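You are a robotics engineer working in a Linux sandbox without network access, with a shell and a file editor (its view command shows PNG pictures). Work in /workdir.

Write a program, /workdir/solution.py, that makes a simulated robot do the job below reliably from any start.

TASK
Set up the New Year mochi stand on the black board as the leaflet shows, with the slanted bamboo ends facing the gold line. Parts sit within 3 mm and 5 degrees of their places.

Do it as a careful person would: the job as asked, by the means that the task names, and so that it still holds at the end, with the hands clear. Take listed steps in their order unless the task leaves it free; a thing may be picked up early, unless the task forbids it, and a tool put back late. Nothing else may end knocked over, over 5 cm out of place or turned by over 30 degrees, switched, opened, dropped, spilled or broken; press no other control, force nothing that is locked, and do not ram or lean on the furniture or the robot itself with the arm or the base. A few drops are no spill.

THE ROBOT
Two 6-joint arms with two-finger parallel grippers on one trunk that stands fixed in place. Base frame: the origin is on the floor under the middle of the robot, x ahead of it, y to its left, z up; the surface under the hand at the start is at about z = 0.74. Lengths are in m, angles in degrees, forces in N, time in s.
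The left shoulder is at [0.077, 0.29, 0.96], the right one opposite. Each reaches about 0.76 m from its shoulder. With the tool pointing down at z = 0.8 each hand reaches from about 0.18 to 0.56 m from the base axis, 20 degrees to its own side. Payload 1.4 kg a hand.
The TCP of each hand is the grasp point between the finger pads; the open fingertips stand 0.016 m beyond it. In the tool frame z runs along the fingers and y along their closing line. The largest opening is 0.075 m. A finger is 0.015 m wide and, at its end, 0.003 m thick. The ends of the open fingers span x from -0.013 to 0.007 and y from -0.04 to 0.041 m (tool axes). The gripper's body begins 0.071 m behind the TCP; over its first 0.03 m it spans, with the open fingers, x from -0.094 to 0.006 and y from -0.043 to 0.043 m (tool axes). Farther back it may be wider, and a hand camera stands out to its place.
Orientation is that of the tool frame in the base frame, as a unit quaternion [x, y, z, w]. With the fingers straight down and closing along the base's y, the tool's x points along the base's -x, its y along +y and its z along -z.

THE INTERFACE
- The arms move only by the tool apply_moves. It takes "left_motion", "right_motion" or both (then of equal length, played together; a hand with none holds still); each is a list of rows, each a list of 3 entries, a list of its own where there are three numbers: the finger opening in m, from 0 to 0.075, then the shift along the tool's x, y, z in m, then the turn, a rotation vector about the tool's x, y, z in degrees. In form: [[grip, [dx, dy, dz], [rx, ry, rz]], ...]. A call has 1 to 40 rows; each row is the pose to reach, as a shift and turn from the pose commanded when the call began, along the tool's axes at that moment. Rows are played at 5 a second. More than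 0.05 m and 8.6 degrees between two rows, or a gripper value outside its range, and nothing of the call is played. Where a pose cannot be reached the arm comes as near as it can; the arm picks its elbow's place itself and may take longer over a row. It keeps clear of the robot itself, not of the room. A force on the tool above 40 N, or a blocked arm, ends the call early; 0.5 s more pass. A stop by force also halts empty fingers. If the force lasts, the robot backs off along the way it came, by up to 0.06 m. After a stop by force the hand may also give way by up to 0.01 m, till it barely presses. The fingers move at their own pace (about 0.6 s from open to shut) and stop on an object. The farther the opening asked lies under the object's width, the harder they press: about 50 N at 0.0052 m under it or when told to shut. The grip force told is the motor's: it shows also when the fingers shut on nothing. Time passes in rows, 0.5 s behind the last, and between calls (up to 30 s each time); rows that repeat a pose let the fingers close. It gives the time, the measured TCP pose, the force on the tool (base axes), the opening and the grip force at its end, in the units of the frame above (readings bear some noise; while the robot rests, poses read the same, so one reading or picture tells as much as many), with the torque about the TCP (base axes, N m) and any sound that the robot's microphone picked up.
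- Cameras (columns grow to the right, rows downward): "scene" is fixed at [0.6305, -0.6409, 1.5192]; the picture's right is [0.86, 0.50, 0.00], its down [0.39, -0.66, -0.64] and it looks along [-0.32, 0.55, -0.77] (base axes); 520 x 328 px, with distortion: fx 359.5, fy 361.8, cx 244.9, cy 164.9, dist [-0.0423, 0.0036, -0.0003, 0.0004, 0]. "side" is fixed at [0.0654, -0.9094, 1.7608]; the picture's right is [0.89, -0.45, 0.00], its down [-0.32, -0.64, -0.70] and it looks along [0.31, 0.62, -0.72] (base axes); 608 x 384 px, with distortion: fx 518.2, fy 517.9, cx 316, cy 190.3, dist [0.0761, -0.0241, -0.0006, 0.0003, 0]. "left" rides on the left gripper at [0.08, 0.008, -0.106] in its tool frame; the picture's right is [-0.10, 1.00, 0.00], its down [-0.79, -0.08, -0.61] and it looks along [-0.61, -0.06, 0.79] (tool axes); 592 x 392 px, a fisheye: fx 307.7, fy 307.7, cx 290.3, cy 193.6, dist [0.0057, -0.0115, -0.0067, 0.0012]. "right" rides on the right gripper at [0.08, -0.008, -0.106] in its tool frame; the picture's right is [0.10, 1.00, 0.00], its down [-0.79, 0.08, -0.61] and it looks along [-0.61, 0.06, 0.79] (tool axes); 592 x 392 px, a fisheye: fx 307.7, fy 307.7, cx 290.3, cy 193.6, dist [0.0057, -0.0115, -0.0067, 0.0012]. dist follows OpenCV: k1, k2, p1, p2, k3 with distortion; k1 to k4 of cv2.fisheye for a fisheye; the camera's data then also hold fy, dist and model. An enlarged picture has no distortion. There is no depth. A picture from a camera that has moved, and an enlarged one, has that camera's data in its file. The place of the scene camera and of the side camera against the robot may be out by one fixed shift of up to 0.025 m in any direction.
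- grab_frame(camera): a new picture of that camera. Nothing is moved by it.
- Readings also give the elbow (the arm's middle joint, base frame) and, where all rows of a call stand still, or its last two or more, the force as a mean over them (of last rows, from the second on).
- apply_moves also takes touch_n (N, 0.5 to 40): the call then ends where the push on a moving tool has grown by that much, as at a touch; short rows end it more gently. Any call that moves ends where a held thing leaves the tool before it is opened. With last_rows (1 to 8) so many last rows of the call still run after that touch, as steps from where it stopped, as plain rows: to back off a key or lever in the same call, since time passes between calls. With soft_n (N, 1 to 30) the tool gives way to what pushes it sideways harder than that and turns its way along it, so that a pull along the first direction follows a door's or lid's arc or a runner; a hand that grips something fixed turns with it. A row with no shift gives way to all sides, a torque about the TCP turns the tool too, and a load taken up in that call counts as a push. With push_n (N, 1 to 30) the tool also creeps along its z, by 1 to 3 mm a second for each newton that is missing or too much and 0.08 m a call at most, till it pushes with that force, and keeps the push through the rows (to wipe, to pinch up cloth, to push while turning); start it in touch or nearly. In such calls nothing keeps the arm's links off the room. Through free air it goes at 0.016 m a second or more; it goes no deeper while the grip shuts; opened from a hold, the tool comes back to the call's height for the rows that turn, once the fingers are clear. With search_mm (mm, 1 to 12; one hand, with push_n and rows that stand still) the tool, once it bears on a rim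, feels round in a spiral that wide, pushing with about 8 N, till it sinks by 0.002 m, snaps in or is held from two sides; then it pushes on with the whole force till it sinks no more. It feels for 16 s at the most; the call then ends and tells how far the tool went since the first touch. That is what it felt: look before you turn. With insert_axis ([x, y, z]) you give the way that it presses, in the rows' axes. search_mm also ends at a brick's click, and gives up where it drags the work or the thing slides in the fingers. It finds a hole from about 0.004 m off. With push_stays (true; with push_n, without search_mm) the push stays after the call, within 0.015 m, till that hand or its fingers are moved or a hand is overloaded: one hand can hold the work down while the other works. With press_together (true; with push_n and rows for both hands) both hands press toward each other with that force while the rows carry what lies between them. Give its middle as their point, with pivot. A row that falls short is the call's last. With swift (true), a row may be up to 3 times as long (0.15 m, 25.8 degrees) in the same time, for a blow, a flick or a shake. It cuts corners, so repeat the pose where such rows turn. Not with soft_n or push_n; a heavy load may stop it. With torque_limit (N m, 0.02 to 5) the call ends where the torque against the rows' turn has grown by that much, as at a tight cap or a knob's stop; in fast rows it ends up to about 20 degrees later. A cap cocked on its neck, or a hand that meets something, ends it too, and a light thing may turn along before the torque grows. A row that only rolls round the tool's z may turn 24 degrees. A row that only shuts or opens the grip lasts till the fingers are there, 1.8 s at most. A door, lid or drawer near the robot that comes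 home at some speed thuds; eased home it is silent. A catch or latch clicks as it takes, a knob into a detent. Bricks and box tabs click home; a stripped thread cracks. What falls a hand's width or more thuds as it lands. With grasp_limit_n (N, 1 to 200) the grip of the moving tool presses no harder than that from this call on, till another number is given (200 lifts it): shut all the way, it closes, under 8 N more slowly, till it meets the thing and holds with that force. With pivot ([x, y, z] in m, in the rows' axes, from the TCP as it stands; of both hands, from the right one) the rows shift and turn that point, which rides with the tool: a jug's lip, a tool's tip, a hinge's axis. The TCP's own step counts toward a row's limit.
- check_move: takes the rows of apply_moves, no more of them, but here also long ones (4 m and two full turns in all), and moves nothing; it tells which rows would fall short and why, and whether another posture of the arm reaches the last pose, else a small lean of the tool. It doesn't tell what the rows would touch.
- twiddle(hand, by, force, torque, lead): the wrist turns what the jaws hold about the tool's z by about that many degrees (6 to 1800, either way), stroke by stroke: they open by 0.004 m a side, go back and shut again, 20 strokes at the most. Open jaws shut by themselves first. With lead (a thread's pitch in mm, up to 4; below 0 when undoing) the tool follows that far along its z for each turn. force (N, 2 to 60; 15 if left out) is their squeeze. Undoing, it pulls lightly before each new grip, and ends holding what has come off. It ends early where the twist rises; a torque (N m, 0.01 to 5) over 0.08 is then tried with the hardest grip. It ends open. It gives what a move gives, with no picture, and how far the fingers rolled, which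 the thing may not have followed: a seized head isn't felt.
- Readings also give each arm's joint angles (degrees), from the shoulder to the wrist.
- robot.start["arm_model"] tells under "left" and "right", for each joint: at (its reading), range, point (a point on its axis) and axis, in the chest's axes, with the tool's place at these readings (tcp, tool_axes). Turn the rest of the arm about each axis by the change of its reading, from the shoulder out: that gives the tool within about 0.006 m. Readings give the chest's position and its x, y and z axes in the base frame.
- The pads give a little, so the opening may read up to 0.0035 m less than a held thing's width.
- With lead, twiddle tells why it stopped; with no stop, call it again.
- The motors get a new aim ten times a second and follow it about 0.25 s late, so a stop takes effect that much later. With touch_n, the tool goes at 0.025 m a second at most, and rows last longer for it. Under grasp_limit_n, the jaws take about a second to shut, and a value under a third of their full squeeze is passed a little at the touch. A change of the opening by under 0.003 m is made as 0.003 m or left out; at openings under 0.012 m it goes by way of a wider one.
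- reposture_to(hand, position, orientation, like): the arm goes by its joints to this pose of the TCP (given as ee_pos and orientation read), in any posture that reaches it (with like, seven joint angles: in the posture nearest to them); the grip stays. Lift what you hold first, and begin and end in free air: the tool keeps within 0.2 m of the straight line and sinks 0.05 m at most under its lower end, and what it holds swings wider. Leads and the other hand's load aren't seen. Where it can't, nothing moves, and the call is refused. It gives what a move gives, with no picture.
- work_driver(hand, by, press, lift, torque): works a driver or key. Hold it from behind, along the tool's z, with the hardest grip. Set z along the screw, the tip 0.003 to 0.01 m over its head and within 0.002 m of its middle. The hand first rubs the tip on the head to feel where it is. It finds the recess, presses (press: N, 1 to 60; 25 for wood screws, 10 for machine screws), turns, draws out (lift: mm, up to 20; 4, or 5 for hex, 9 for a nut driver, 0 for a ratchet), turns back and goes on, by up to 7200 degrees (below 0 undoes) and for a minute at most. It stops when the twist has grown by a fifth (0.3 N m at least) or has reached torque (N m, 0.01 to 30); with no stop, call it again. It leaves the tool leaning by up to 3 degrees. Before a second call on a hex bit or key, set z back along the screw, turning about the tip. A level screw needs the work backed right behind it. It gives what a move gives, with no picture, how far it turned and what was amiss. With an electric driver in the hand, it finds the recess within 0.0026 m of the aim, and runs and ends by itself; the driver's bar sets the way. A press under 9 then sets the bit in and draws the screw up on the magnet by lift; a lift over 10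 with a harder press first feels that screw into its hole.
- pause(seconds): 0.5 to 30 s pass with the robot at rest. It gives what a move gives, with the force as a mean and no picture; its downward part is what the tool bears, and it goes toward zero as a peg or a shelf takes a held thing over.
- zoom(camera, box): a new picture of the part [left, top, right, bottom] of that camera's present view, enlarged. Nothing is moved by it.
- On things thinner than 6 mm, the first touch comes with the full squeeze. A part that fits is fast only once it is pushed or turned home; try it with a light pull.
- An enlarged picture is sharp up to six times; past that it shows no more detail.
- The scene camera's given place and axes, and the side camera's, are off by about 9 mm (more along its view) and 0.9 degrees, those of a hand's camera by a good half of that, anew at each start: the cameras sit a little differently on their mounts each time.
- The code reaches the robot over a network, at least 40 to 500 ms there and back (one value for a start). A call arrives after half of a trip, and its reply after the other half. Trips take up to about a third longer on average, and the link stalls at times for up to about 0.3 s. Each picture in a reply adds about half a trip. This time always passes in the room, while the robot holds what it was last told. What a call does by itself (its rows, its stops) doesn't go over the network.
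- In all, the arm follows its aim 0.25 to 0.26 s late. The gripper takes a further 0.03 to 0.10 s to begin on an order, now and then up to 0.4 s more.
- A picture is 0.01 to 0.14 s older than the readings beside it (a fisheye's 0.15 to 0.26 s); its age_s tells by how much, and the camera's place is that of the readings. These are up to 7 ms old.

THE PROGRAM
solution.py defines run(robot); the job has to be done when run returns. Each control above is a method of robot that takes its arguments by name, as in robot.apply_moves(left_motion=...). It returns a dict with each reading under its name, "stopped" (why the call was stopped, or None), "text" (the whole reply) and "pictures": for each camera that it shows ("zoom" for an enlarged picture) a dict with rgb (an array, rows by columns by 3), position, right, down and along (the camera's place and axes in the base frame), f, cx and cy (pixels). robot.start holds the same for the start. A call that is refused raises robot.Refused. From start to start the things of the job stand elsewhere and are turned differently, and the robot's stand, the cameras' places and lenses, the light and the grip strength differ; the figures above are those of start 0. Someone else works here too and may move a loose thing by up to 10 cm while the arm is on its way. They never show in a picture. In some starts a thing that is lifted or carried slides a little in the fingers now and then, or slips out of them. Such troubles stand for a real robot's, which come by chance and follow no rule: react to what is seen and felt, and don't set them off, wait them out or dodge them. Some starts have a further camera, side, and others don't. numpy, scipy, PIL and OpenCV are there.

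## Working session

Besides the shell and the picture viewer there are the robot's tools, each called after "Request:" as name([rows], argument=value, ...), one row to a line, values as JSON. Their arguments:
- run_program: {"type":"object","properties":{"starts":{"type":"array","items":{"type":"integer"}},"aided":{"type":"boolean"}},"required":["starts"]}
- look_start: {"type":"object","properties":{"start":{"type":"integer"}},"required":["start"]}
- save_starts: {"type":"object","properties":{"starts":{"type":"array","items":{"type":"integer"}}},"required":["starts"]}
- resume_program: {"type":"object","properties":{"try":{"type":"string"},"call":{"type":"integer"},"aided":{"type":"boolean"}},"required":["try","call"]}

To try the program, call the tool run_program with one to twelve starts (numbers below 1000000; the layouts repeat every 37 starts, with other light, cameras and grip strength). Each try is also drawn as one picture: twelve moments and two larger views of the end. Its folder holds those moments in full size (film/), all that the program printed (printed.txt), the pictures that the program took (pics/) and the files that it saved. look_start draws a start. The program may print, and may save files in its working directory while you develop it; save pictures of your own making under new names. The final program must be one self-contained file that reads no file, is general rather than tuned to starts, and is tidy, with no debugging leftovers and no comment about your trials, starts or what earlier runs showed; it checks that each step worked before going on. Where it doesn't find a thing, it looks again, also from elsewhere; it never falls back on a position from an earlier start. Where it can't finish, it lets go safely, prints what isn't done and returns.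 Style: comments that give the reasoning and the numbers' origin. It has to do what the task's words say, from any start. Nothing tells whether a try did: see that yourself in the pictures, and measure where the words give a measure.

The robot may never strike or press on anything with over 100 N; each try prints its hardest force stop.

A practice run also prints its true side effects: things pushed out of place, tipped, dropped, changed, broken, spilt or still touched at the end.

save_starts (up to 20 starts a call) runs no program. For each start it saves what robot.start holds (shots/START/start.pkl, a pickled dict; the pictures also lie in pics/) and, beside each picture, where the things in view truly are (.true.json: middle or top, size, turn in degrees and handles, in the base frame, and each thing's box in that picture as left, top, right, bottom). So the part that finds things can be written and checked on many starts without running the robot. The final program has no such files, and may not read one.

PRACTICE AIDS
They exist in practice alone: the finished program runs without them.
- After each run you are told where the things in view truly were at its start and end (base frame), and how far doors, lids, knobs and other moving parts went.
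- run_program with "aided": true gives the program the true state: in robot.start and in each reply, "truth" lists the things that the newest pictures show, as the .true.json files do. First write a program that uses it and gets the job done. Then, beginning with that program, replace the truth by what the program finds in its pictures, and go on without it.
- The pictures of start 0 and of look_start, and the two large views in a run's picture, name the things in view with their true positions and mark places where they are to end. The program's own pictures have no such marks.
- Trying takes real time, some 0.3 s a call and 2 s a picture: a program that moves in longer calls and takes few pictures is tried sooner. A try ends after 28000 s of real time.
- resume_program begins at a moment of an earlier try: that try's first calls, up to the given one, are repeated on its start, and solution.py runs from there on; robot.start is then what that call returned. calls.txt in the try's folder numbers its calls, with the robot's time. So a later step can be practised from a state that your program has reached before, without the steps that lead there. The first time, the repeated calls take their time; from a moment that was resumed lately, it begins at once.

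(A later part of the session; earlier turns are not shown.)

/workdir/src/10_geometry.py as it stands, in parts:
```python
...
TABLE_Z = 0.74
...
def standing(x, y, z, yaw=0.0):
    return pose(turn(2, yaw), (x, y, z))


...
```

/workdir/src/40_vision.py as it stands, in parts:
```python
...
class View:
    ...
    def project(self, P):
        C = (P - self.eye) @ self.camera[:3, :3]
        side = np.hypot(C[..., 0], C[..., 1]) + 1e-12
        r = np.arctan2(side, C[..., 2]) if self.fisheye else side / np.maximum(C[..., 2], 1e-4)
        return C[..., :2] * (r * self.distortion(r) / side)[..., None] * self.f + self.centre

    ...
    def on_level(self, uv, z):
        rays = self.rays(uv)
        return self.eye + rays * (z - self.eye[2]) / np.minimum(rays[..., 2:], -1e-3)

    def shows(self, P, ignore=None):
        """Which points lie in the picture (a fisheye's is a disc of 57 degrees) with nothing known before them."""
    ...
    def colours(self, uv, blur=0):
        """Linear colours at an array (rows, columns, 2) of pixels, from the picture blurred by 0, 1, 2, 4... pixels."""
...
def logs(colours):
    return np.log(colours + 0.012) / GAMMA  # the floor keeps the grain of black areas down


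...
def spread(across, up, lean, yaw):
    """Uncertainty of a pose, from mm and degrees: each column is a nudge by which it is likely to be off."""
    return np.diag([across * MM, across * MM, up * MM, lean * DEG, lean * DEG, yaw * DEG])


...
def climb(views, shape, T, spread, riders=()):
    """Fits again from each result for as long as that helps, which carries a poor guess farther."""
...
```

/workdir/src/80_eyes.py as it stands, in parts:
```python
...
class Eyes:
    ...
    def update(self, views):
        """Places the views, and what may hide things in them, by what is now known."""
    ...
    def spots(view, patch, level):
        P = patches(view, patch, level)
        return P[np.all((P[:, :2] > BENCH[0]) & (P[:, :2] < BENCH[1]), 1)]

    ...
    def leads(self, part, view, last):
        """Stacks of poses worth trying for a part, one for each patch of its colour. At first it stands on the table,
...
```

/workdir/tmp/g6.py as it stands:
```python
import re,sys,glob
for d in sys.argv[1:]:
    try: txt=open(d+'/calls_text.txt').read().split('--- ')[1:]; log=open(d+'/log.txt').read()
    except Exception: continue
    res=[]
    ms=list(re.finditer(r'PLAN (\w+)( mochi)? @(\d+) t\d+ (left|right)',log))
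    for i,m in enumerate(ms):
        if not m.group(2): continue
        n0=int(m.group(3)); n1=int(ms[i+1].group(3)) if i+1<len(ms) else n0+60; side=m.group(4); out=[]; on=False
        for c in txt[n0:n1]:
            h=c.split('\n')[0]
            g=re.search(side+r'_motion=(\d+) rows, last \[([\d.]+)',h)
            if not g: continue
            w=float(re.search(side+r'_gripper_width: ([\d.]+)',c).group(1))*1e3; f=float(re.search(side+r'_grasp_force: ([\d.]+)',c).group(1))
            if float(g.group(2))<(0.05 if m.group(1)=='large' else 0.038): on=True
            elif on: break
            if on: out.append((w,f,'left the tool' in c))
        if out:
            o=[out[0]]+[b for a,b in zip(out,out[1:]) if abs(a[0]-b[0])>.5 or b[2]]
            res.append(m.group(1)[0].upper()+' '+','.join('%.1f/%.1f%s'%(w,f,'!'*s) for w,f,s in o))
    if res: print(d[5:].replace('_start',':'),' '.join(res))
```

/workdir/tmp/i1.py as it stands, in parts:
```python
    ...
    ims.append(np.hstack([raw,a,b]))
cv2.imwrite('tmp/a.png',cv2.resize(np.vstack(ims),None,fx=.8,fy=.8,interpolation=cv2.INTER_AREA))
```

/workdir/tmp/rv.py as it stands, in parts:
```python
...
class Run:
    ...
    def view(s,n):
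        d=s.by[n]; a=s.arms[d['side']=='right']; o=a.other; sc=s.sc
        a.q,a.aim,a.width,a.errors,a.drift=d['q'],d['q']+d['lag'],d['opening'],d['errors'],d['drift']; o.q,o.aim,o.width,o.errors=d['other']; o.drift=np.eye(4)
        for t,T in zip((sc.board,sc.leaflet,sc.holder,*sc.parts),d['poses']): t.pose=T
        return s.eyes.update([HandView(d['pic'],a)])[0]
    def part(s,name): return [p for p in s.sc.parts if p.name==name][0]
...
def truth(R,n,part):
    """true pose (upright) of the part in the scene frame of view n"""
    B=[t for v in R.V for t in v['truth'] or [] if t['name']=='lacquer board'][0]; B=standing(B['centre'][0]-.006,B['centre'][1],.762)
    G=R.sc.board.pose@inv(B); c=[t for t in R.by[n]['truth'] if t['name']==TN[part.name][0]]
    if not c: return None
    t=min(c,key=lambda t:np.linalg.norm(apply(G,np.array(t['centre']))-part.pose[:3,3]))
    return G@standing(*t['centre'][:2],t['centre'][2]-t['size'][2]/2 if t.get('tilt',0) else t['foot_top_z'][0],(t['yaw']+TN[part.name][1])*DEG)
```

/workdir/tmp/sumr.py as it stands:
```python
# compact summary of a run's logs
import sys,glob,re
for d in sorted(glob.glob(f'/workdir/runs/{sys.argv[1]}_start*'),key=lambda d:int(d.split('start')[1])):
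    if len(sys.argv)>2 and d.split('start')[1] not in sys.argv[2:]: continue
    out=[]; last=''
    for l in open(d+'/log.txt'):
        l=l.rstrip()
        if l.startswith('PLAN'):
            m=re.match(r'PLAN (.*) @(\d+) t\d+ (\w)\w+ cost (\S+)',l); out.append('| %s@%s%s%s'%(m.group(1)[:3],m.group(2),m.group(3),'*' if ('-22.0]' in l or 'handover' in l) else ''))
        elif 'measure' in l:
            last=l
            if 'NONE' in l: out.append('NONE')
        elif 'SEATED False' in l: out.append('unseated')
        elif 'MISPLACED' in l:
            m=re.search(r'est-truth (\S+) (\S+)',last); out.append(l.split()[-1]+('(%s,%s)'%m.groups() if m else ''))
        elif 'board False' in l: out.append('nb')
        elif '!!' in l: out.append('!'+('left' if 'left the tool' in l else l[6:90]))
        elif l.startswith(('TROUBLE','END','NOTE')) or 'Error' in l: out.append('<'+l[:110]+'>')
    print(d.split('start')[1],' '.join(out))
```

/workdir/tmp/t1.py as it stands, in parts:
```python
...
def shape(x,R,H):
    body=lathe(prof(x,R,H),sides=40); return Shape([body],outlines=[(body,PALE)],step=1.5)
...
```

Request:
run_program(starts=[160,166,154,162,165,167,189,187], aided=true)

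```text
start 160: the program ran to its end; ended at 563 s after 312 calls; force stops 0; side effects: none; picture: runs/040_start160/film.png
truly, at the start (base frame, m): wooden pedestal middle [0.359, 0.047, 0.764], turned 40.0 degrees; offering dish middle [0.554, 0.356, 0.753], turned -167.0 degrees; large round mochi middle [0.463, -0.175, 0.751], turned -19.0 degrees; small round mochi middle [0.312, -0.164, 0.749], turned 180.0 degrees; little orange middle [0.325, -0.056, 0.752], turned 128.0 degrees; paper fan middle [0.584, -0.202, 0.827], turned -83.0 degrees; bamboo posy middle [0.434, 0.392, 0.791], turned -144.0 degrees; bamboo posy middle [0.458, -0.29, 0.791], turned -165.0 degrees; lacquer board middle [0.508, 0.055, 0.756], turned -90.0 degrees; stone holder middle [0.586, -0.202, 0.757], turned -83.0 degrees; mochi stand leaflet middle [0.752, 0.038, 0.873], turned -92.0 degrees
truly, at the end (base frame, m): wooden pedestal middle [0.502, 0.055, 0.786], turned 90.0 degrees; offering dish middle [0.501, 0.056, 0.815], turned -180.0 degrees; large round mochi middle [0.503, 0.056, 0.825], turned 19.0 degrees; small round mochi middle [0.503, 0.054, 0.846], turned -108.0 degrees; little orange middle [0.503, 0.054, 0.868], turned -90.0 degrees; paper fan middle [0.566, 0.055, 0.825], turned -88.0 degrees; bamboo posy middle [0.501, 0.152, 0.806], turned -90.0 degrees; bamboo posy middle [0.502, -0.043, 0.806], turned -90.0 degrees; teacup lid middle [0.37, -0.59, 0.755], turned 90.0 degrees; blue teacup middle [0.34, -0.7, 0.773], turned 90.0 degrees; thumb nut middle [0.402, 0.685, 0.749], turned 90.0 degrees; wooden pusher middle [0.492, 0.665, 0.768], turned 90.0 degrees; thumb nut middle [0.402, 0.765, 0.749], turned 90.0 degrees;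 wooden saucer middle [0.47, -0.68, 0.748], turned 90.0 degrees; wooden pusher middle [0.492, 0.75, 0.768], turned 90.0 degrees
The mochi stand is set up.

start 166: the program ran to its end; ended at 625 s after 393 calls; force stops 0; side effects: none; picture: runs/040_start166/film.png
truly, at the start (base frame, m): wooden pedestal middle [0.371, 0.17, 0.764], turned -46.0 degrees; offering dish middle [0.525, 0.334, 0.753], turned 172.0 degrees; large round mochi middle [0.389, -0.184, 0.751], turned -148.0 degrees; small round mochi middle [0.371, -0.03, 0.749], turned -134.0 degrees; little orange middle [0.353, 0.073, 0.752], turned 137.0 degrees; paper fan middle [0.502, -0.196, 0.827], turned -116.0 degrees; bamboo posy middle [0.399, 0.39, 0.791], turned -81.0 degrees; bamboo posy middle [0.686, -0.258, 0.791], turned -18.0 degrees; lacquer board middle [0.508, 0.005, 0.756], turned -90.0 degrees; stone holder middle [0.503, -0.197, 0.757], turned -116.0 degrees
truly, at the end (base frame, m): wooden pedestal middle [0.502, 0.005, 0.786], turned 0.0 degrees; offering dish middle [0.502, 0.005, 0.815], turned 90.0 degrees; large round mochi middle [0.501, 0.004, 0.825], turned 161.0 degrees; small round mochi middle [0.501, 0.005, 0.846], turned -173.0 degrees; little orange middle [0.501, 0.006, 0.868], turned -90.0 degrees; paper fan middle [0.568, 0.005, 0.825], turned -92.0 degrees; bamboo posy middle [0.502, 0.104, 0.806], turned -90.0 degrees; bamboo posy middle [0.503, -0.093, 0.806], turned -89.0 degrees; teacup lid middle [0.37, -0.64, 0.755], turned 90.0 degrees; thumb nut middle [0.402, 0.635, 0.749], turned 90.0 degrees; blue teacup middle [0.34, -0.75, 0.773], turned 90.0 degrees; thumb nut middle [0.402, 0.715, 0.749], turned 90.0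 degrees; wooden pusher middle [0.492, 0.615, 0.768], turned 90.0 degrees; wooden pusher middle [0.492, 0.7, 0.768], turned 90.0 degrees; wooden saucer middle [0.47, -0.73, 0.748], turned 90.0 degrees
The mochi stand is set up.

start 154: the program ran to its end; ended at 806 s after 476 calls; force stops 0; side effects: none; picture: runs/040_start154/film.png
truly, at the start (base frame, m): wooden pedestal middle [0.661, 0.287, 0.764], turned 32.0 degrees; offering dish middle [0.501, 0.283, 0.753], turned -164.0 degrees; large round mochi middle [0.44, -0.165, 0.751], turned 65.0 degrees; small round mochi middle [0.388, -0.258, 0.749], turned -166.0 degrees; little orange middle [0.513, -0.262, 0.752], turned -115.0 degrees; paper fan middle [0.583, -0.213, 0.827], turned -91.0 degrees; bamboo posy middle [0.347, 0.165, 0.791], turned 78.0 degrees; bamboo posy middle [0.385, -0.036, 0.791], turned -135.0 degrees; lacquer board middle [0.508, 0.055, 0.756], turned -90.0 degrees; stone holder middle [0.584, -0.213, 0.757], turned -91.0 degrees
truly, at the end (base frame, m): wooden pedestal middle [0.502, 0.055, 0.786], turned 0.0 degrees; offering dish middle [0.502, 0.054, 0.815], turned 180.0 degrees; large round mochi middle [0.503, 0.054, 0.825], turned 19.0 degrees; small round mochi middle [0.502, 0.052, 0.846], turned -109.0 degrees; little orange middle [0.503, 0.054, 0.868], turned -92.0 degrees; paper fan middle [0.566, 0.055, 0.825], turned -93.0 degrees; bamboo posy middle [0.502, 0.154, 0.806], turned -89.0 degrees; bamboo posy middle [0.502, -0.044, 0.806], turned -90.0 degrees; teacup lid middle [0.37, -0.59, 0.755], turned 90.0 degrees; blue teacup middle [0.34, -0.7, 0.773], turned 90.0 degrees; wooden saucer middle [0.47, -0.68, 0.748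], turned 90.0 degrees
The mochi stand is set up.

start 162: the program ran to its end; ended at 352 s after 101 calls; force stops 0; side effects: none; picture: runs/040_start162/film.png
truly, at the start (base frame, m): wooden pedestal middle [0.32, -0.099, 0.764], turned -131.0 degrees; offering dish middle [0.381, 0.203, 0.753], turned 87.0 degrees; large round mochi middle [0.542, -0.426, 0.751], turned 168.0 degrees; small round mochi middle [0.349, -0.289, 0.749], turned 140.0 degrees; little orange middle [0.345, -0.472, 0.752], turned -72.0 degrees; paper fan middle [0.552, -0.333, 0.827], turned -119.0 degrees; bamboo posy middle [0.32, 0.04, 0.791], turned 99.0 degrees; bamboo posy middle [0.463, -0.276, 0.791], turned 84.0 degrees; lacquer board middle [0.458, -0.045, 0.756], turned -90.0 degrees; stone holder middle [0.553, -0.334, 0.757], turned -119.0 degrees; mochi stand leaflet middle [0.687, -0.038, 0.873], turned -100.0 degrees
truly, at the end (base frame, m): wooden pedestal middle [0.295, -0.042, 0.764], turned -130.0 degrees; offering dish middle [0.381, 0.203, 0.753], turned 87.0 degrees; large round mochi middle [0.542, -0.426, 0.751], turned 168.0 degrees; small round mochi middle [0.349, -0.289, 0.749], turned 140.0 degrees; little orange middle [0.345, -0.472, 0.752], turned -72.0 degrees; paper fan middle [0.552, -0.333, 0.827], turned -119.0 degrees; bamboo posy middle [0.32, 0.04, 0.791], turned 99.0 degrees; bamboo posy middle [0.463, -0.276, 0.791], turned 84.0 degrees; thumb nut middle [0.352, 0.585, 0.749], turned 90.0 degrees; thumb nut middle [0.352, 0.665, 0.749], turned 90.0 degrees; wooden pusher middle [0.442, 0.565, 0.768], turned 90.0 degrees; teacup lid middle [0.32, -0.69, 0.755], turned 90.0 degrees; wooden pusher middle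 [0.442, 0.65, 0.768], turned 90.0 degrees; blue teacup middle [0.29, -0.8, 0.773], turned 90.0 degrees; wooden pusher middle [0.522, 0.615, 0.768], turned 90.0 degrees; wooden saucer middle [0.42, -0.78, 0.748], turned 90.0 degrees
not in its place: pedestal, dish, large mochi, small mochi, orange, fan, posy, posy; not finished: the pedestal is nowhere to be seen

start 165: the program ran to its end; ended at 399 s after 158 calls; force stops 0; side effects: none; picture: runs/040_start165/film.png
truly, at the start (base frame, m): wooden pedestal middle [0.546, 0.356, 0.764], turned -175.0 degrees; offering dish middle [0.487, 0.238, 0.753], turned 123.0 degrees; large round mochi middle [0.409, -0.315, 0.751], turned 87.0 degrees; small round mochi middle [0.375, -0.198, 0.749], turned 47.0 degrees; little orange middle [0.687, -0.365, 0.752], turned -126.0 degrees; paper fan middle [0.528, -0.243, 0.827], turned -84.0 degrees; bamboo posy middle [0.355, 0.136, 0.791], turned -177.0 degrees; bamboo posy middle [0.369, -0.12, 0.791], turned -41.0 degrees; teacup lid middle [0.37, -0.64, 0.755], turned 90.0 degrees; blue teacup middle [0.34, -0.75, 0.773], turned 90.0 degrees; lacquer board middle [0.508, 0.005, 0.756], turned -90.0 degrees; wooden saucer middle [0.47, -0.73, 0.748], turned 90.0 degrees; stone holder middle [0.53, -0.243, 0.757], turned -84.0 degrees
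truly, at the end (base frame, m): wooden pedestal middle [0.502, 0.006, 0.786], turned -180.0 degrees; offering dish middle [0.501, 0.006, 0.815], turned 90.0 degrees; large round mochi middle [0.503, 0.006, 0.825], turned 124.0 degrees; small round mochi middle [0.503, 0.005, 0.846], turned 10.0 degrees; little orange middle [0.652, -0.283, 0.752], turned -126.0 degrees; paper fan middle [0.528, -0.243, 0.827], turned -84.0 degrees; bamboo posy middle [0.355, 0.136, 0.791], turned -177.0 degrees; bamboo posy middle [0.369, -0.12, 0.791], turned -41.0 degrees; teacup lid middle [0.37, -0.64, 0.755], turned 90.0 degrees; thumb nut middle [0.402, 0.635, 0.749], turned 90.0 degrees; blue teacup middle [0.34, -0.75, 0.773], turned 90.0 degrees; thumb nut middle [0.402, 0.715, 0.749], turned 90.0 degrees; wooden pusher middle [0.492, 0.615, 0.768], turned 90.0 degrees; wooden pusher middle [0.492, 0.7, 0.768], turned 90.0 degrees; wooden saucer middle [0.47, -0.73, 0.748], turned 90.0 degrees; wooden pusher middle [0.572, 0.665, 0.768], turned 90.0 degrees
not in its place: orange, fan, posy, posy; not finished: no grip takes the orange toward its place

start 167: the program ran to its end; ended at 489 s after 271 calls; force stops 0; side effects: none; picture: runs/040_start167/film.png
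truly, at the start (base frame, m): wooden pedestal middle [0.327, 0.243, 0.764], turned 4.0 degrees; offering dish middle [0.606, 0.38, 0.753], turned 158.0 degrees; large round mochi middle [0.322, 0.14, 0.751], turned -56.0 degrees; small round mochi middle [0.338, -0.137, 0.749], turned -169.0 degrees; little orange middle [0.32, 0.043, 0.752], turned 102.0 degrees; paper fan middle [0.51, -0.204, 0.827], turned -89.0 degrees; bamboo posy middle [0.362, 0.338, 0.791], turned -89.0 degrees; bamboo posy middle [0.406, -0.073, 0.791], turned 74.0 degrees; lacquer board middle [0.458, 0.105, 0.756], turned -90.0 degrees; stone holder middle [0.512, -0.204, 0.757], turned -89.0 degrees; mochi stand leaflet middle [0.686, 0.025, 0.873], turned -91.0 degrees; thumb nut middle [0.352, 0.735, 0.749], turned 90.0 degrees; wooden pusher middle [0.442, 0.715, 0.768], turned 90.0 degrees
truly, at the end (base frame, m): wooden pedestal middle [0.452, 0.105, 0.786], turned 0.0 degrees; offering dish middle [0.452, 0.106, 0.815], turned 90.0 degrees; large round mochi middle [0.454, 0.106, 0.825], turned -2.0 degrees; small round mochi middle [0.452, 0.105, 0.846], turned -116.0 degrees; little orange middle [0.451, 0.104, 0.868], turned -90.0 degrees; paper fan middle [0.515, 0.105, 0.825], turned -90.0 degrees; bamboo posy middle [0.451, 0.203, 0.806], turned -91.0 degrees; bamboo posy middle [0.452, 0.006, 0.806], turned -90.0 degrees; teacup lid middle [0.32, -0.54, 0.755], turned 90.0 degrees; blue teacup middle [0.29, -0.65, 0.773], turned 90.0 degrees; wooden saucer middle [0.42, -0.63, 0.748], turned 90.0 degrees; thumb nut middle [0.352, 0.735, 0.749], turned 90.0 degrees; wooden pusher middle [0.442, 0.715, 0.768], turned 90.0 degrees; thumb nut middle [0.352, 0.815, 0.749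], turned 90.0 degrees; wooden pusher middle [0.442, 0.8, 0.768], turned 90.0 degrees
The mochi stand is set up.

start 189: the program ran to its end; ended at 695 s after 328 calls; force stops 0; side effects: none; picture: runs/040_start189/film.png
truly, at the start (base frame, m): wooden pedestal middle [0.339, 0.121, 0.764], turned 131.0 degrees; offering dish middle [0.563, 0.184, 0.753], turned 42.0 degrees; large round mochi middle [0.378, -0.321, 0.751], turned -11.0 degrees; small round mochi middle [0.317, -0.033, 0.749], turned -17.0 degrees; little orange middle [0.487, -0.447, 0.752], turned -113.0 degrees; paper fan middle [0.486, -0.358, 0.827], turned -55.0 degrees; bamboo posy middle [0.436, 0.199, 0.791], turned 154.0 degrees; bamboo posy middle [0.36, -0.456, 0.791], turned -20.0 degrees; thumb nut middle [0.352, 0.535, 0.749], turned 90.0 degrees; wooden pusher middle [0.442, 0.515, 0.768], turned 90.0 degrees; lacquer board middle [0.458, -0.095, 0.756], turned -90.0 degrees; stone holder middle [0.487, -0.357, 0.757], turned -55.0 degrees; thumb nut middle [0.352, 0.615, 0.749], turned 90.0 degrees; wooden pusher middle [0.442, 0.6, 0.768], turned 90.0 degrees; wooden pusher middle [0.522, 0.565, 0.768], turned 90.0 degrees; mochi stand leaflet middle [0.717, -0.127, 0.873], turned -95.0 degrees
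truly, at the end (base frame, m): wooden pedestal middle [0.452, -0.095, 0.786], turned 90.0 degrees; offering dish middle [0.452, -0.094, 0.815], turned 0.0 degrees; large round mochi middle [0.453, -0.095, 0.825], turned -13.0 degrees; small round mochi middle [0.452, -0.095, 0.846], turned -55.0 degrees; little orange middle [0.452, -0.094, 0.868], turned -91.0 degrees; paper fan middle [0.516, -0.095, 0.825], turned -90.0 degrees; bamboo posy middle [0.452, 0.004, 0.806], turned -89.0 degrees; bamboo posy middle [0.452, -0.194, 0.806], turned -89.0 degrees; wooden pusher middle [0.442, 0.515, 0.768], turned 90.0 degrees; teacup lid middle [0.32, -0.74, 0.755], turned 90.0 degrees; stone holder middle [0.487, -0.357, 0.757], turned -55.0 degrees; wooden pusher middle [0.522, 0.565, 0.768], turned 90.0 degrees; blue teacup middle [0.29, -0.85, 0.773], turned 90.0 degrees; wooden saucer middle [0.42, -0.83, 0.748], turned 90.0 degrees
The mochi stand is set up.

start 187: the program ran to its end; ended at 650 s after 355 calls; force stops 0; side effects: none; picture: runs/040_start187/film.png
truly, at the start (base frame, m): wooden pedestal middle [0.414, 0.216, 0.764], turned 93.0 degrees; offering dish middle [0.543, 0.242, 0.753], turned 86.0 degrees; large round mochi middle [0.354, -0.107, 0.751], turned -61.0 degrees; small round mochi middle [0.388, -0.354, 0.749], turned 46.0 degrees; little orange middle [0.363, 0.053, 0.752], turned -117.0 degrees; paper fan middle [0.526, -0.325, 0.827], turned -96.0 degrees; bamboo posy middle [0.5, 0.365, 0.791], turned 110.0 degrees; bamboo posy middle [0.467, -0.446, 0.791], turned 104.0 degrees; stone holder middle [0.528, -0.325, 0.757], turned -96.0 degrees; teacup lid middle [0.37, -0.69, 0.755], turned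 90.0 degrees; lacquer board middle [0.508, -0.045, 0.756], turned -90.0 degrees; thumb nut middle [0.402, 0.585, 0.749], turned 90.0 degrees; wooden pusher middle [0.492, 0.565, 0.768], turned 90.0 degrees; blue teacup middle [0.34, -0.8, 0.773], turned 90.0 degrees
truly, at the end (base frame, m): wooden pedestal middle [0.502, -0.045, 0.786], turned 90.0 degrees; offering dish middle [0.502, -0.045, 0.815], turned 0.0 degrees; large round mochi middle [0.502, -0.045, 0.825], turned 140.0 degrees; small round mochi middle [0.501, -0.045, 0.846], turned 155.0 degrees; little orange middle [0.501, -0.045, 0.868], turned -90.0 degrees; paper fan middle [0.568, -0.045, 0.825], turned -89.0 degrees; bamboo posy middle [0.501, 0.054, 0.806], turned -92.0 degrees; bamboo posy middle [0.502, -0.144, 0.806], turned -91.0 degrees; thumb nut middle [0.402, 0.585, 0.749], turned 90.0 degrees; teacup lid middle [0.37, -0.69, 0.755], turned 90.0 degrees; wooden pusher middle [0.492, 0.565, 0.768], turned 90.0 degrees; blue teacup middle [0.34, -0.8, 0.773], turned 90.0 degrees; wooden pusher middle [0.492, 0.65, 0.768], turned 90.0 degrees; wooden pusher middle [0.572, 0.615, 0.768], turned 90.0 degrees; wooden saucer middle [0.47, -0.78, 0.748], turned 90.0 degrees; stone holder middle [0.528, -0.325, 0.757], turned -96.0 degrees
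The mochi stand is set up.
```

```bash
cd /workdir && export PYTHONPATH=$PYTHONPATH:/workdir/tmp; python3 tmp/sumr.py 040 | cut -c1-800; python3 tmp/g6.py runs/040_*; cut -c1-170 runs/040_start162/log.txt | grep -v "nudge\|  grip\|approach\|board True" | head -50
```

```text
154 | ped@20l 0.27(0.8,0.1) | dis@48l NONE <TROUBLE @51 t105 the dish isn't where it was> | dis@54l 0.43(-0.2,0.4) | lar@74r 0.75(-1.0,-0.2) | lar@107l 0.53(-1.0,-1.6) | sma@128r 0.73(-1.4,-0.1) | sma@173l 0.46(0.1,0.2) | ora@196r 0.89(0.1,0.7) | ora@224l 0.62(0.3,-0.3) | fan@250r* nb nb | fan@275l 1.42(-0.9,0.2) | fan@303r 1.26(-0.8,0.9) <NOTE steady> 0.62(-1.1,0.4) | pos@382r 0.40(-0.2,-0.2) | pos@407r* | pos@428l 0.50(0.7,0.3) 0.14(0.1,0.8) 0.14(0.1,0.8) 0.32(0.1,0.8) 0.32(0.1,0.8) 0.48(0.1,0.8) 0.48(0.1,0.8) 0.70(0.1,0.8) 0.70(0.1,0.8) 0.45(0.1,0.8) 0.45(0.1,0.8) 0.48(0.1,0.8) 0.48(0.1,0.8) 0.34(0.1,0.8) 0.34(0.1,0.8) 0.61(0.1,0.8) 0.61(0.1,0.8) <END @476 t806 cpu 66>
160 | ped@20l 0.23(0.1,0.7) | dis@45l NONE <TROUBLE @48 t102 the dish isn't where it was> | dis@51l 0.38(0.4,-0.1) | lar@77r 0.41(-0.6,0.2) | sma@106l 0.65(-0.5,1.3) | ora@133l 0.22(-0.6,0.6) | fan@154r* | fan@178l 1.51(-0.5,0.1) <NOTE steady> 0.39(-1.0,0.5) | pos@241r 0.23(-0.7,-0.1) | pos@262l 0.27(0.2,0.7) 0.38(1.0,1.5) 0.38(1.0,1.5) 0.48(1.0,1.5) 0.48(1.0,1.5) 0.87(1.0,1.5) 0.87(1.0,1.5) 0.57(1.0,1.5) 0.57(1.0,1.5) 0.53(1.0,1.5) 0.53(1.0,1.5) 0.42(1.0,1.5) 0.42(1.0,1.5) 0.33(1.0,1.5) 0.33(1.0,1.5) 0.24(1.0,1.5) 0.24(1.0,1.5) <END @312 t563 cpu 48>
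162 | ped@20r NONE <TROUBLE @23 t51 the pedestal isn't where it was> <TROUBLE @64 t183 the pedestal is nowhere to be seen> <TROUBLE @100 t315 the pedestal is nowhere to be seen> <END @101 t351 cpu 131>
165 | ped@20l 0.23(0.1,-0.3) | dis@46l 0.40(0.4,0.0) | lar@66r 0.40(-0.5,0.6) | sma@92r 0.58(-1.6,-0.6) | ora@117r NONE <TROUBLE @120 t252 the orange isn't where it was> <TROUBLE @139 t294 no grip takes the orange toward its place> <TROUBLE @139 t294 no grip takes the orange toward its place> <TROUBLE @139 t294 no grip takes the orange toward its place> <TROUBLE @139 t294 no grip takes the orange toward its place> <TROUBLE @139 t294 no grip takes the orange toward its place> <TROUBLE @139 t294 no grip takes the orange toward its place> <TROUBLE @139 t294 no grip takes the orange toward its place> <TROUBLE @139 t294 no grip takes the orange toward its place> <TROUBLE @157 t364 no grip takes the orange toward its place> <TROUBLE @157 t364 no grip takes the orange toward its place> <TROUBLE @
166 | ped@20l 0.16(0.5,0.0) | dis@44l 0.32(0.7,0.4) | lar@66r 0.45(-0.3,0.6) | sma@103l 0.61(-0.7,1.7) | ora@128l 0.75(0.6,0.1) | ora@146r 0.51(0.0,0.2) | fan@165r nb 1.35(1.0,0.0) <NOTE steady> 1.22(-0.0,0.3) <NOTE steady> nb 1.34(0.7,-0.1) <NOTE steady> 0.17(0.5,0.6) | pos@301l 0.52(0.5,0.5) | pos@326r* | pos@345r 0.19(-0.8,0.0) 0.15(0.1,0.2) 0.15(0.1,0.2) 0.29(0.1,0.2) 0.29(0.1,0.2) 0.15(0.1,0.2) 0.15(0.1,0.2) 0.48(0.1,0.2) 0.48(0.1,0.2) 0.62(0.1,0.2) 0.62(0.1,0.2) 0.06(0.1,0.2) 0.06(0.1,0.2) 0.66(0.1,0.2) 0.66(0.1,0.2) 0.39(0.1,0.2) 0.39(0.1,0.2) <END @393 t624 cpu 46>
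167 | ped@20l 0.17(0.3,0.4) | dis@41l 0.36(0.4,-0.1) | lar@63l 0.86(0.2,0.4) | lar@89l 0.46(-1.0,-0.0) | sma@108l 0.55(-0.3,0.3) | ora@130l 0.13(0.7,1.1) | fan@147l 0.56(-0.1,0.2) | pos@182r* | pos@202r 0.37(0.1,-0.1) | pos@226l 0.35(0.5,0.9) 0.57(1.0,1.9) 0.57(1.0,1.9) 0.64(1.0,1.9) 0.64(1.0,1.9) 1.06(1.0,1.9) 1.06(1.0,1.9) 0.67(1.0,1.9) 0.67(1.0,1.9) 0.35(1.0,1.9) 0.35(1.0,1.9) 0.69(1.0,1.9) 0.69(1.0,1.9) 0.38(1.0,1.9) 0.38(1.0,1.9) 0.66(1.0,1.9) 0.66(1.0,1.9) <END @271 t488 cpu 42>
187 | ped@20l 0.24(0.2,-0.3) | dis@45l 0.37(1.4,-0.1) | lar@68r 0.76(-0.4,-0.2) | lar@94r 0.82(-0.0,0.6) | lar@119r 0.75(0.2,0.1) | lar@152r 1.08(-0.5,-0.1) | lar@174r 0.37(0.1,-0.1) | sma@192r 0.44(0.2,-0.3) | ora@211r 0.50(1.7,0.8) | fan@228r* | fan@251l 0.36(1.2,0.3) | pos@272r 0.37(-0.1,-0.1) | pos@298l* | pos@302l 0.18(0.8,-0.5) 0.30(1.3,0.3) 0.30(1.3,0.3) 0.31(1.3,0.3) 0.31(1.3,0.3) 0.45(1.3,0.3) 0.45(1.3,0.3) 0.30(1.3,0.3) 0.30(1.3,0.3) 0.51(1.3,0.3) 0.51(1.3,0.3) 0.30(1.3,0.3) 0.30(1.3,0.3) 0.59(1.3,0.3) 0.59(1.3,0.3) 0.53(1.3,0.3) 0.53(1.3,0.3) <END @355 t649 cpu 55>
189 | ped@20r 0.09(0.2,-0.1) | dis@46l 0.25(0.5,-0.5) | lar@72r 0.34(-0.6,-0.5) | sma@94r 0.20(0.1,-0.6) | ora@116r | ora@119r 0.48(0.6,-0.1) | fan@139r 1.57(1.1,-0.1) <NOTE steady> 0.36(1.0,-0.0) | pos@209l* | pos@229l 0.54(0.7,0.5) | pos@257r* | pos@278r 0.36(-0.8,0.3) NONE 0.36(0.3,-0.6) 0.36(0.3,-0.6) 0.21(0.3,-0.6) 0.21(0.3,-0.6) 0.65(0.3,-0.6) 0.65(0.3,-0.6) 0.54(0.3,-0.6) 0.54(0.3,-0.6) 0.55(0.9,-0.0) 0.35(0.9,-0.0) 0.35(0.9,-0.0) 0.83(0.9,-0.0) 0.83(0.9,-0.0) 0.55(0.9,-0.0) 0.55(0.9,-0.0) <END @328 t695 cpu 49>
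040:154 L 49.5/2.2 L 46.3/3.6 S 39.1/1.6 S 35.8/4.7!
040:160 L 49.9/3.0 S 34.8/4.8!
040:165 L 51.4/2.2 S 36.7/3.4
040:166 L 50.5/1.3 S 36.6/4.1
040:167 L 50.3/2.2 L 49.0/2.3 S 38.0/2.4
040:187 L 50.6/2.6 L 51.2/1.6 L 50.6/1.8 L 50.9/1.4 L 50.6/1.5 S 36.2/4.8
040:189 L 49.4/3.3 S 37.4/3.7
calibrated True [4, 4] 2 @20 t39
  find dish 8 q0.96 n443 (0.365 0.207 -2) est-truth -0.5 0.2 z-0.1 yaw 0.2 lean 0.0/0
  find large mochi 8 q1.00 n76 (0.543 -0.420 2) est-truth 2.9 -1.1 z-2.8 yaw 0.0 lean 0.0/0
  find small mochi 8 q1.00 n64 (0.345 -0.286 -0) est-truth 0.7 -0.5 z-3.0 yaw 0.0 lean 0.0/0
  find orange 8 q0.98 n153 (0.343 -0.470 20) est-truth -1.0 -1.0 z-0.5 yaw 0.9 lean 0.2/0
  find fan 8 q0.85 n318 (0.548 -0.328 -28) est-truth 0.1 -0.9 z-0.1 yaw -0.5 lean 0.7/1
  find posy 8 q0.79 n367 (0.458 -0.271 174) est-truth 0.1 -0.7 z0.2 yaw -1.5 lean 0.2/0
  find posy 8 q0.66 n484 (0.307 0.041 -165) est-truth -0.7 -1.7 z0.3 yaw 5.0 lean 0.3/0
  find pedestal 8 q0.98 n286 (0.311 -0.097 50) est-truth -0.5 -0.5 z0.1 yaw -0.5 lean 0.2/0
PLAN pedestal @20 t39 right cost 0.2 19/42  > 19/56 goal [0.0, 0.0, 0.0] 
  measure pedestal @23 t51 q0.10 n286 NONE
TROUBLE @23 t51 the pedestal isn't where it was
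  find pedestal 1 none
  find pedestal 1 none
  find pedestal 8 none
  find pedestal 16 none
TROUBLE @64 t183 the pedestal is nowhere to be seen
  find pedestal 8 none
  find pedestal 16 none
TROUBLE @100 t315 the pedestal is nowhere to be seen
END @101 t351 cpu 131
```

```bash
cd /workdir && cut -c1-170 runs/040_start165/log.txt | grep -v "nudge\|  grip\|approach\|board True" | sed -n '/PLAN orange/,$p' | head -30;  head -9 runs/040_start165/log.txt
```

```text
PLAN orange @117 t245 right cost 0.8 40/34  > 40/66 goal [-0.0, -0.0, 94.0] 
  measure orange @120 t252 q0.00 n136 NONE
TROUBLE @120 t252 the orange isn't where it was
  find orange 8 q0.98 n112 (0.640 -0.270 116) est-truth -2.6 -0.2 z20.2 yaw 151.3 lean 113.9/0
TROUBLE @139 t294 no grip takes the orange toward its place
TROUBLE @139 t294 no grip takes the orange toward its place
TROUBLE @139 t294 no grip takes the orange toward its place
TROUBLE @139 t294 no grip takes the orange toward its place
TROUBLE @139 t294 no grip takes the orange toward its place
TROUBLE @139 t294 no grip takes the orange toward its place
TROUBLE @139 t294 no grip takes the orange toward its place
TROUBLE @139 t294 no grip takes the orange toward its place
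  find orange 8 q1.00 n109 (0.638 -0.276 143) est-truth -2.4 -0.7 z19.7 yaw 178.0 lean 112.7/0
TROUBLE @157 t364 no grip takes the orange toward its place
TROUBLE @157 t364 no grip takes the orange toward its place
TROUBLE @157 t364 no grip takes the orange toward its place
TROUBLE @157 t364 no grip takes the orange toward its place
TROUBLE @157 t364 no grip takes the orange toward its place
TROUBLE @157 t364 no grip takes the orange toward its place
TROUBLE @157 t364 no grip takes the orange toward its place
TROUBLE @157 t364 no grip takes the orange toward its place
TROUBLE @157 t364 no grip takes the orange toward its place
TROUBLE @157 t364 no grip takes the orange toward its place
TROUBLE @157 t364 no grip takes the orange toward its place
TROUBLE @157 t364 no grip takes the orange toward its place
END @158 t399 cpu 184
calibrated True [4, 4] 2 @20 t41
  find dish 8 q0.92 n456 (0.481 0.241 34) est-truth 1.1 -0.2 z0.6 yaw -0.3 lean 0.2/0
  find large mochi 8 q1.00 n68 (0.412 -0.311 0) est-truth 2.2 1.4 z-3.2 yaw 0.0 lean 0.1/0
  find small mochi 8 q1.00 n59 (0.376 -0.194 1) est-truth 1.1 1.8 z-2.5 yaw 0.0 lean 0.0/0
  find orange 8 q0.86 n141 (0.688 -0.359 -22) est-truth -1.5 -0.4 z-0.8 yaw 13.4 lean 0.1/0
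  find fan 8 q0.82 n316 (0.530 -0.239 7) est-truth 1.0 -0.8 z-1.4 yaw 0.4 lean 0.5/1
  find posy 8 q0.87 n542 (0.349 0.138 -86) est-truth -0.3 0.9 z0.3 yaw 0.3 lean 0.1/0
  find posy 8 q0.79 n540 (0.367 -0.119 50) est-truth -0.1 -1.0 z0.3 yaw 0.2 lean 0.1/0
  find pedestal 8 q0.95 n346 (0.538 0.361 6) est-truth 0.5 0.7 z1.0 yaw -0.2 lean 0.1/0
```

```bash
cd /workdir && export PYTHONPATH=$PYTHONPATH:/workdir/tmp; sed -n '/^def patches/,/^def /p' src/40_vision.py; grep -n "^IS_\|^Patch\|^def IS" -A1 src/*.py | cut -c1-200 | head -30; cat > tmp/i7.py <<'E'
from rv import *
R=Run('040_start162')
ns=[v['n'] for v in R.V if v['pic']['rgb'].shape[0]==392 and 23<v['n']<48]; print(ns)
ims=[]
for n in ns:
    v=R.view(n); im=v.rgb[...,::-1].copy(); cv2.putText(im,str(n),(5,20),0,.6,(0,255,0),2); ims.append(im)
ims=ims[:9]
while len(ims)%3: ims.append(ims[0]*0)
cv2.imwrite('tmp/a.png',cv2.resize(np.vstack([np.hstack(ims[i:i+3]) for i in range(0,len(ims),3)]),None,fx=.85,fy=.85,interpolation=cv2.INTER_AREA))
E
python3 tmp/i7.py
```

```text
def patches(view, patch, level):
    """The middles of such patches in the view, if they lie on that level. Dark ones are not sought on known things."""
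    table = np.mgrid[0.3:0.62:0.02, -0.5:0.5:0.02, TABLE_Z:1].reshape(3, -1).T
    table = table[view.shows(table)]
    if not len(table):
        return table
    colour = logs(view.blurred[0]) - np.median(logs(view.colours(view.project(table)[None], 2))[0], 0)
    mask = (colour @ patch.colour > 1).astype(np.uint8)
    if patch.colour is IS_DARK:
        v, u = np.nonzero(mask)
        mask[v, u] = view.shows(view.on_level(np.c_[u, v], TABLE_Z - 0.01))
        mask = cv2.morphologyEx(mask, cv2.MORPH_OPEN, np.ones((3, 3)))
    size = 9 if patch.colour is IS_DARK or patch.height > 100 else 3  # joins a pedestal's faces, a fan's ribs
    _, _, stats, middles = cv2.connectedComponentsWithStats(cv2.morphologyEx(mask, cv2.MORPH_CLOSE, np.ones((size, size))))
    P = view.on_level(middles, level)
    areas = stats[:, cv2.CC_STAT_AREA] * (np.linalg.norm(P - view.eye, axis=1) / view.f[0] / MM) ** 2
    return P[(areas > patch.areas[0]) & (areas < patch.areas[1])]
src/40_vision.py:241:Patch = collections.namedtuple("Patch", "colour height areas")
src/40_vision.py:242:IS_RED, IS_WHITE, IS_ORANGE = CONTRAST[RED] / 0.55, CONTRAST[PALE] / 0.55, CONTRAST[WARM] / 0.33
src/40_vision.py:243:IS_GREEN, IS_DARK = np.array([-1, 2, -1]) / 0.45, CONTRAST[DARK] / 0.25
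src/40_vision.py-244-
[26, 29, 31, 33, 35, 37, 40, 42, 44, 46]
```

View /workdir/tmp/a.png

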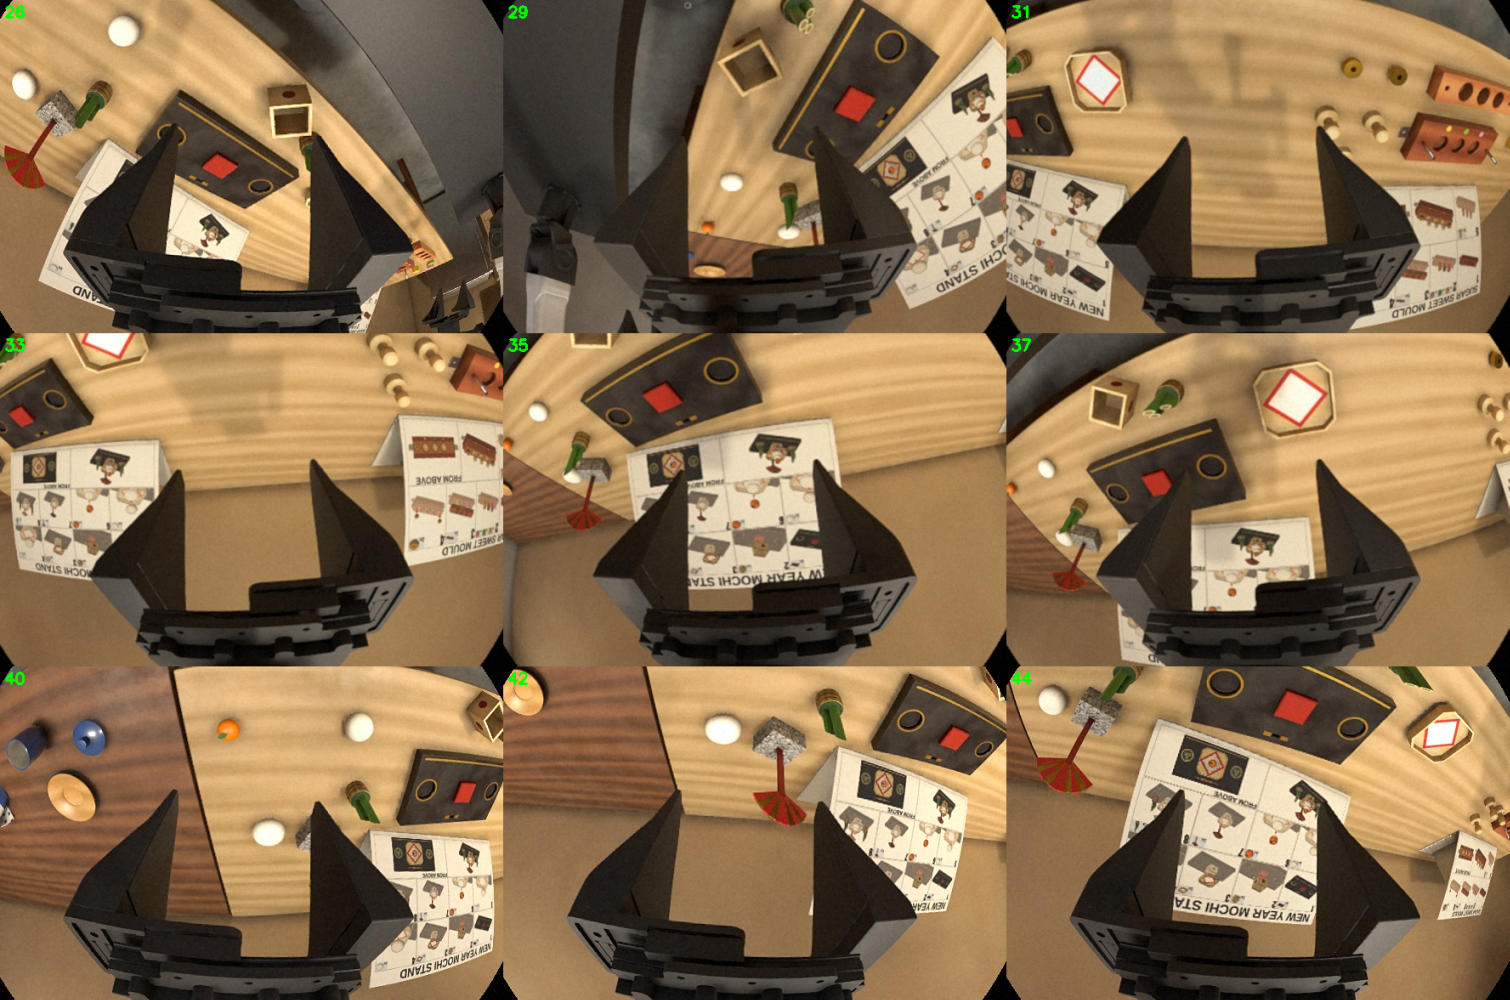

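```bash
cd /workdir && export PYTHONPATH=$PYTHONPATH:/workdir/tmp; cat > tmp/i8.py <<'E'
from rv import *
np.set_printoptions(precision=3,suppress=True)
R=Run('040_start162'); ims=[]
for n in (26,29,37):
    v=R.view(n); p=R.part('pedestal'); p.pose=None; p.lost=True; R.eyes.update([v])
    T=truth(R,n,type('P',(),dict(name='pedestal',pose=standing(.29,-.04,.74))))
    print(n,'truth',T[:3,3],'spots',R.eyes.spots(v,p.patch,.77),'leads',[g[0,:3,3] for g in R.eyes.leads(p,v,None)][:6])
    f=climb([v],p.shape,T,spread(3,3,1,3)); print('   at truth',f.quality,f.count,f.share)
    table = np.mgrid[0.3:0.62:0.02, -0.5:0.5:0.02, TABLE_Z:1].reshape(3, -1).T
    table = table[v.shows(table)]
    colour = logs(v.blurred[0]) - np.median(logs(v.colours(v.project(table)[None], 2))[0], 0)
    mask = (colour @ p.patch.colour > 1).astype(np.uint8); m0=mask.copy()
    vv, u = np.nonzero(mask); mask[vv, u] = v.shows(v.on_level(np.c_[u, vv], TABLE_Z - 0.01))
    mask = cv2.morphologyEx(mask, cv2.MORPH_OPEN, np.ones((3, 3))); mask=cv2.morphologyEx(mask, cv2.MORPH_CLOSE, np.ones((9,9)))
    im=v.rgb[...,::-1].copy(); im[mask>0]=(255,0,255); ims.append(im)
cv2.imwrite('tmp/a.png',cv2.resize(np.hstack(ims),None,fx=.85,fy=.85,interpolation=cv2.INTER_AREA))
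E
python3 tmp/i8.py
```

```text
26 truth [ 0.285 -0.04   0.74 ] spots [[ 0.623 -0.253  0.77 ]] leads [array([ 0.623, -0.253,  0.74 ]), array([ 0.596, -0.253,  0.768]), array([ 0.442, -0.04 ,  0.762])]
   at truth 0.9737177849969557 310 0.9779179810725552
29 truth [ 0.285 -0.04   0.74 ] spots [] leads [array([ 0.442, -0.04 ,  0.762])]
   at truth 0.8384640447723614 346 1.0
37 truth [ 0.285 -0.04   0.74 ] spots [[ 0.341  0.133  0.77 ]
 [ 0.409  0.547  0.77 ]
 [ 0.487  0.6    0.77 ]
 [ 0.529 -0.062  0.77 ]] leads [array([0.341, 0.133, 0.74 ]), array([ 0.509, -0.046,  0.762]), array([0.312, 0.133, 0.768]), array([ 0.501, -0.064,  0.768]), array([ 0.481, -0.047,  0.79 ]), array([ 0.442, -0.04 ,  0.762])]
   at truth 0.9313852576047239 346 1.0
```

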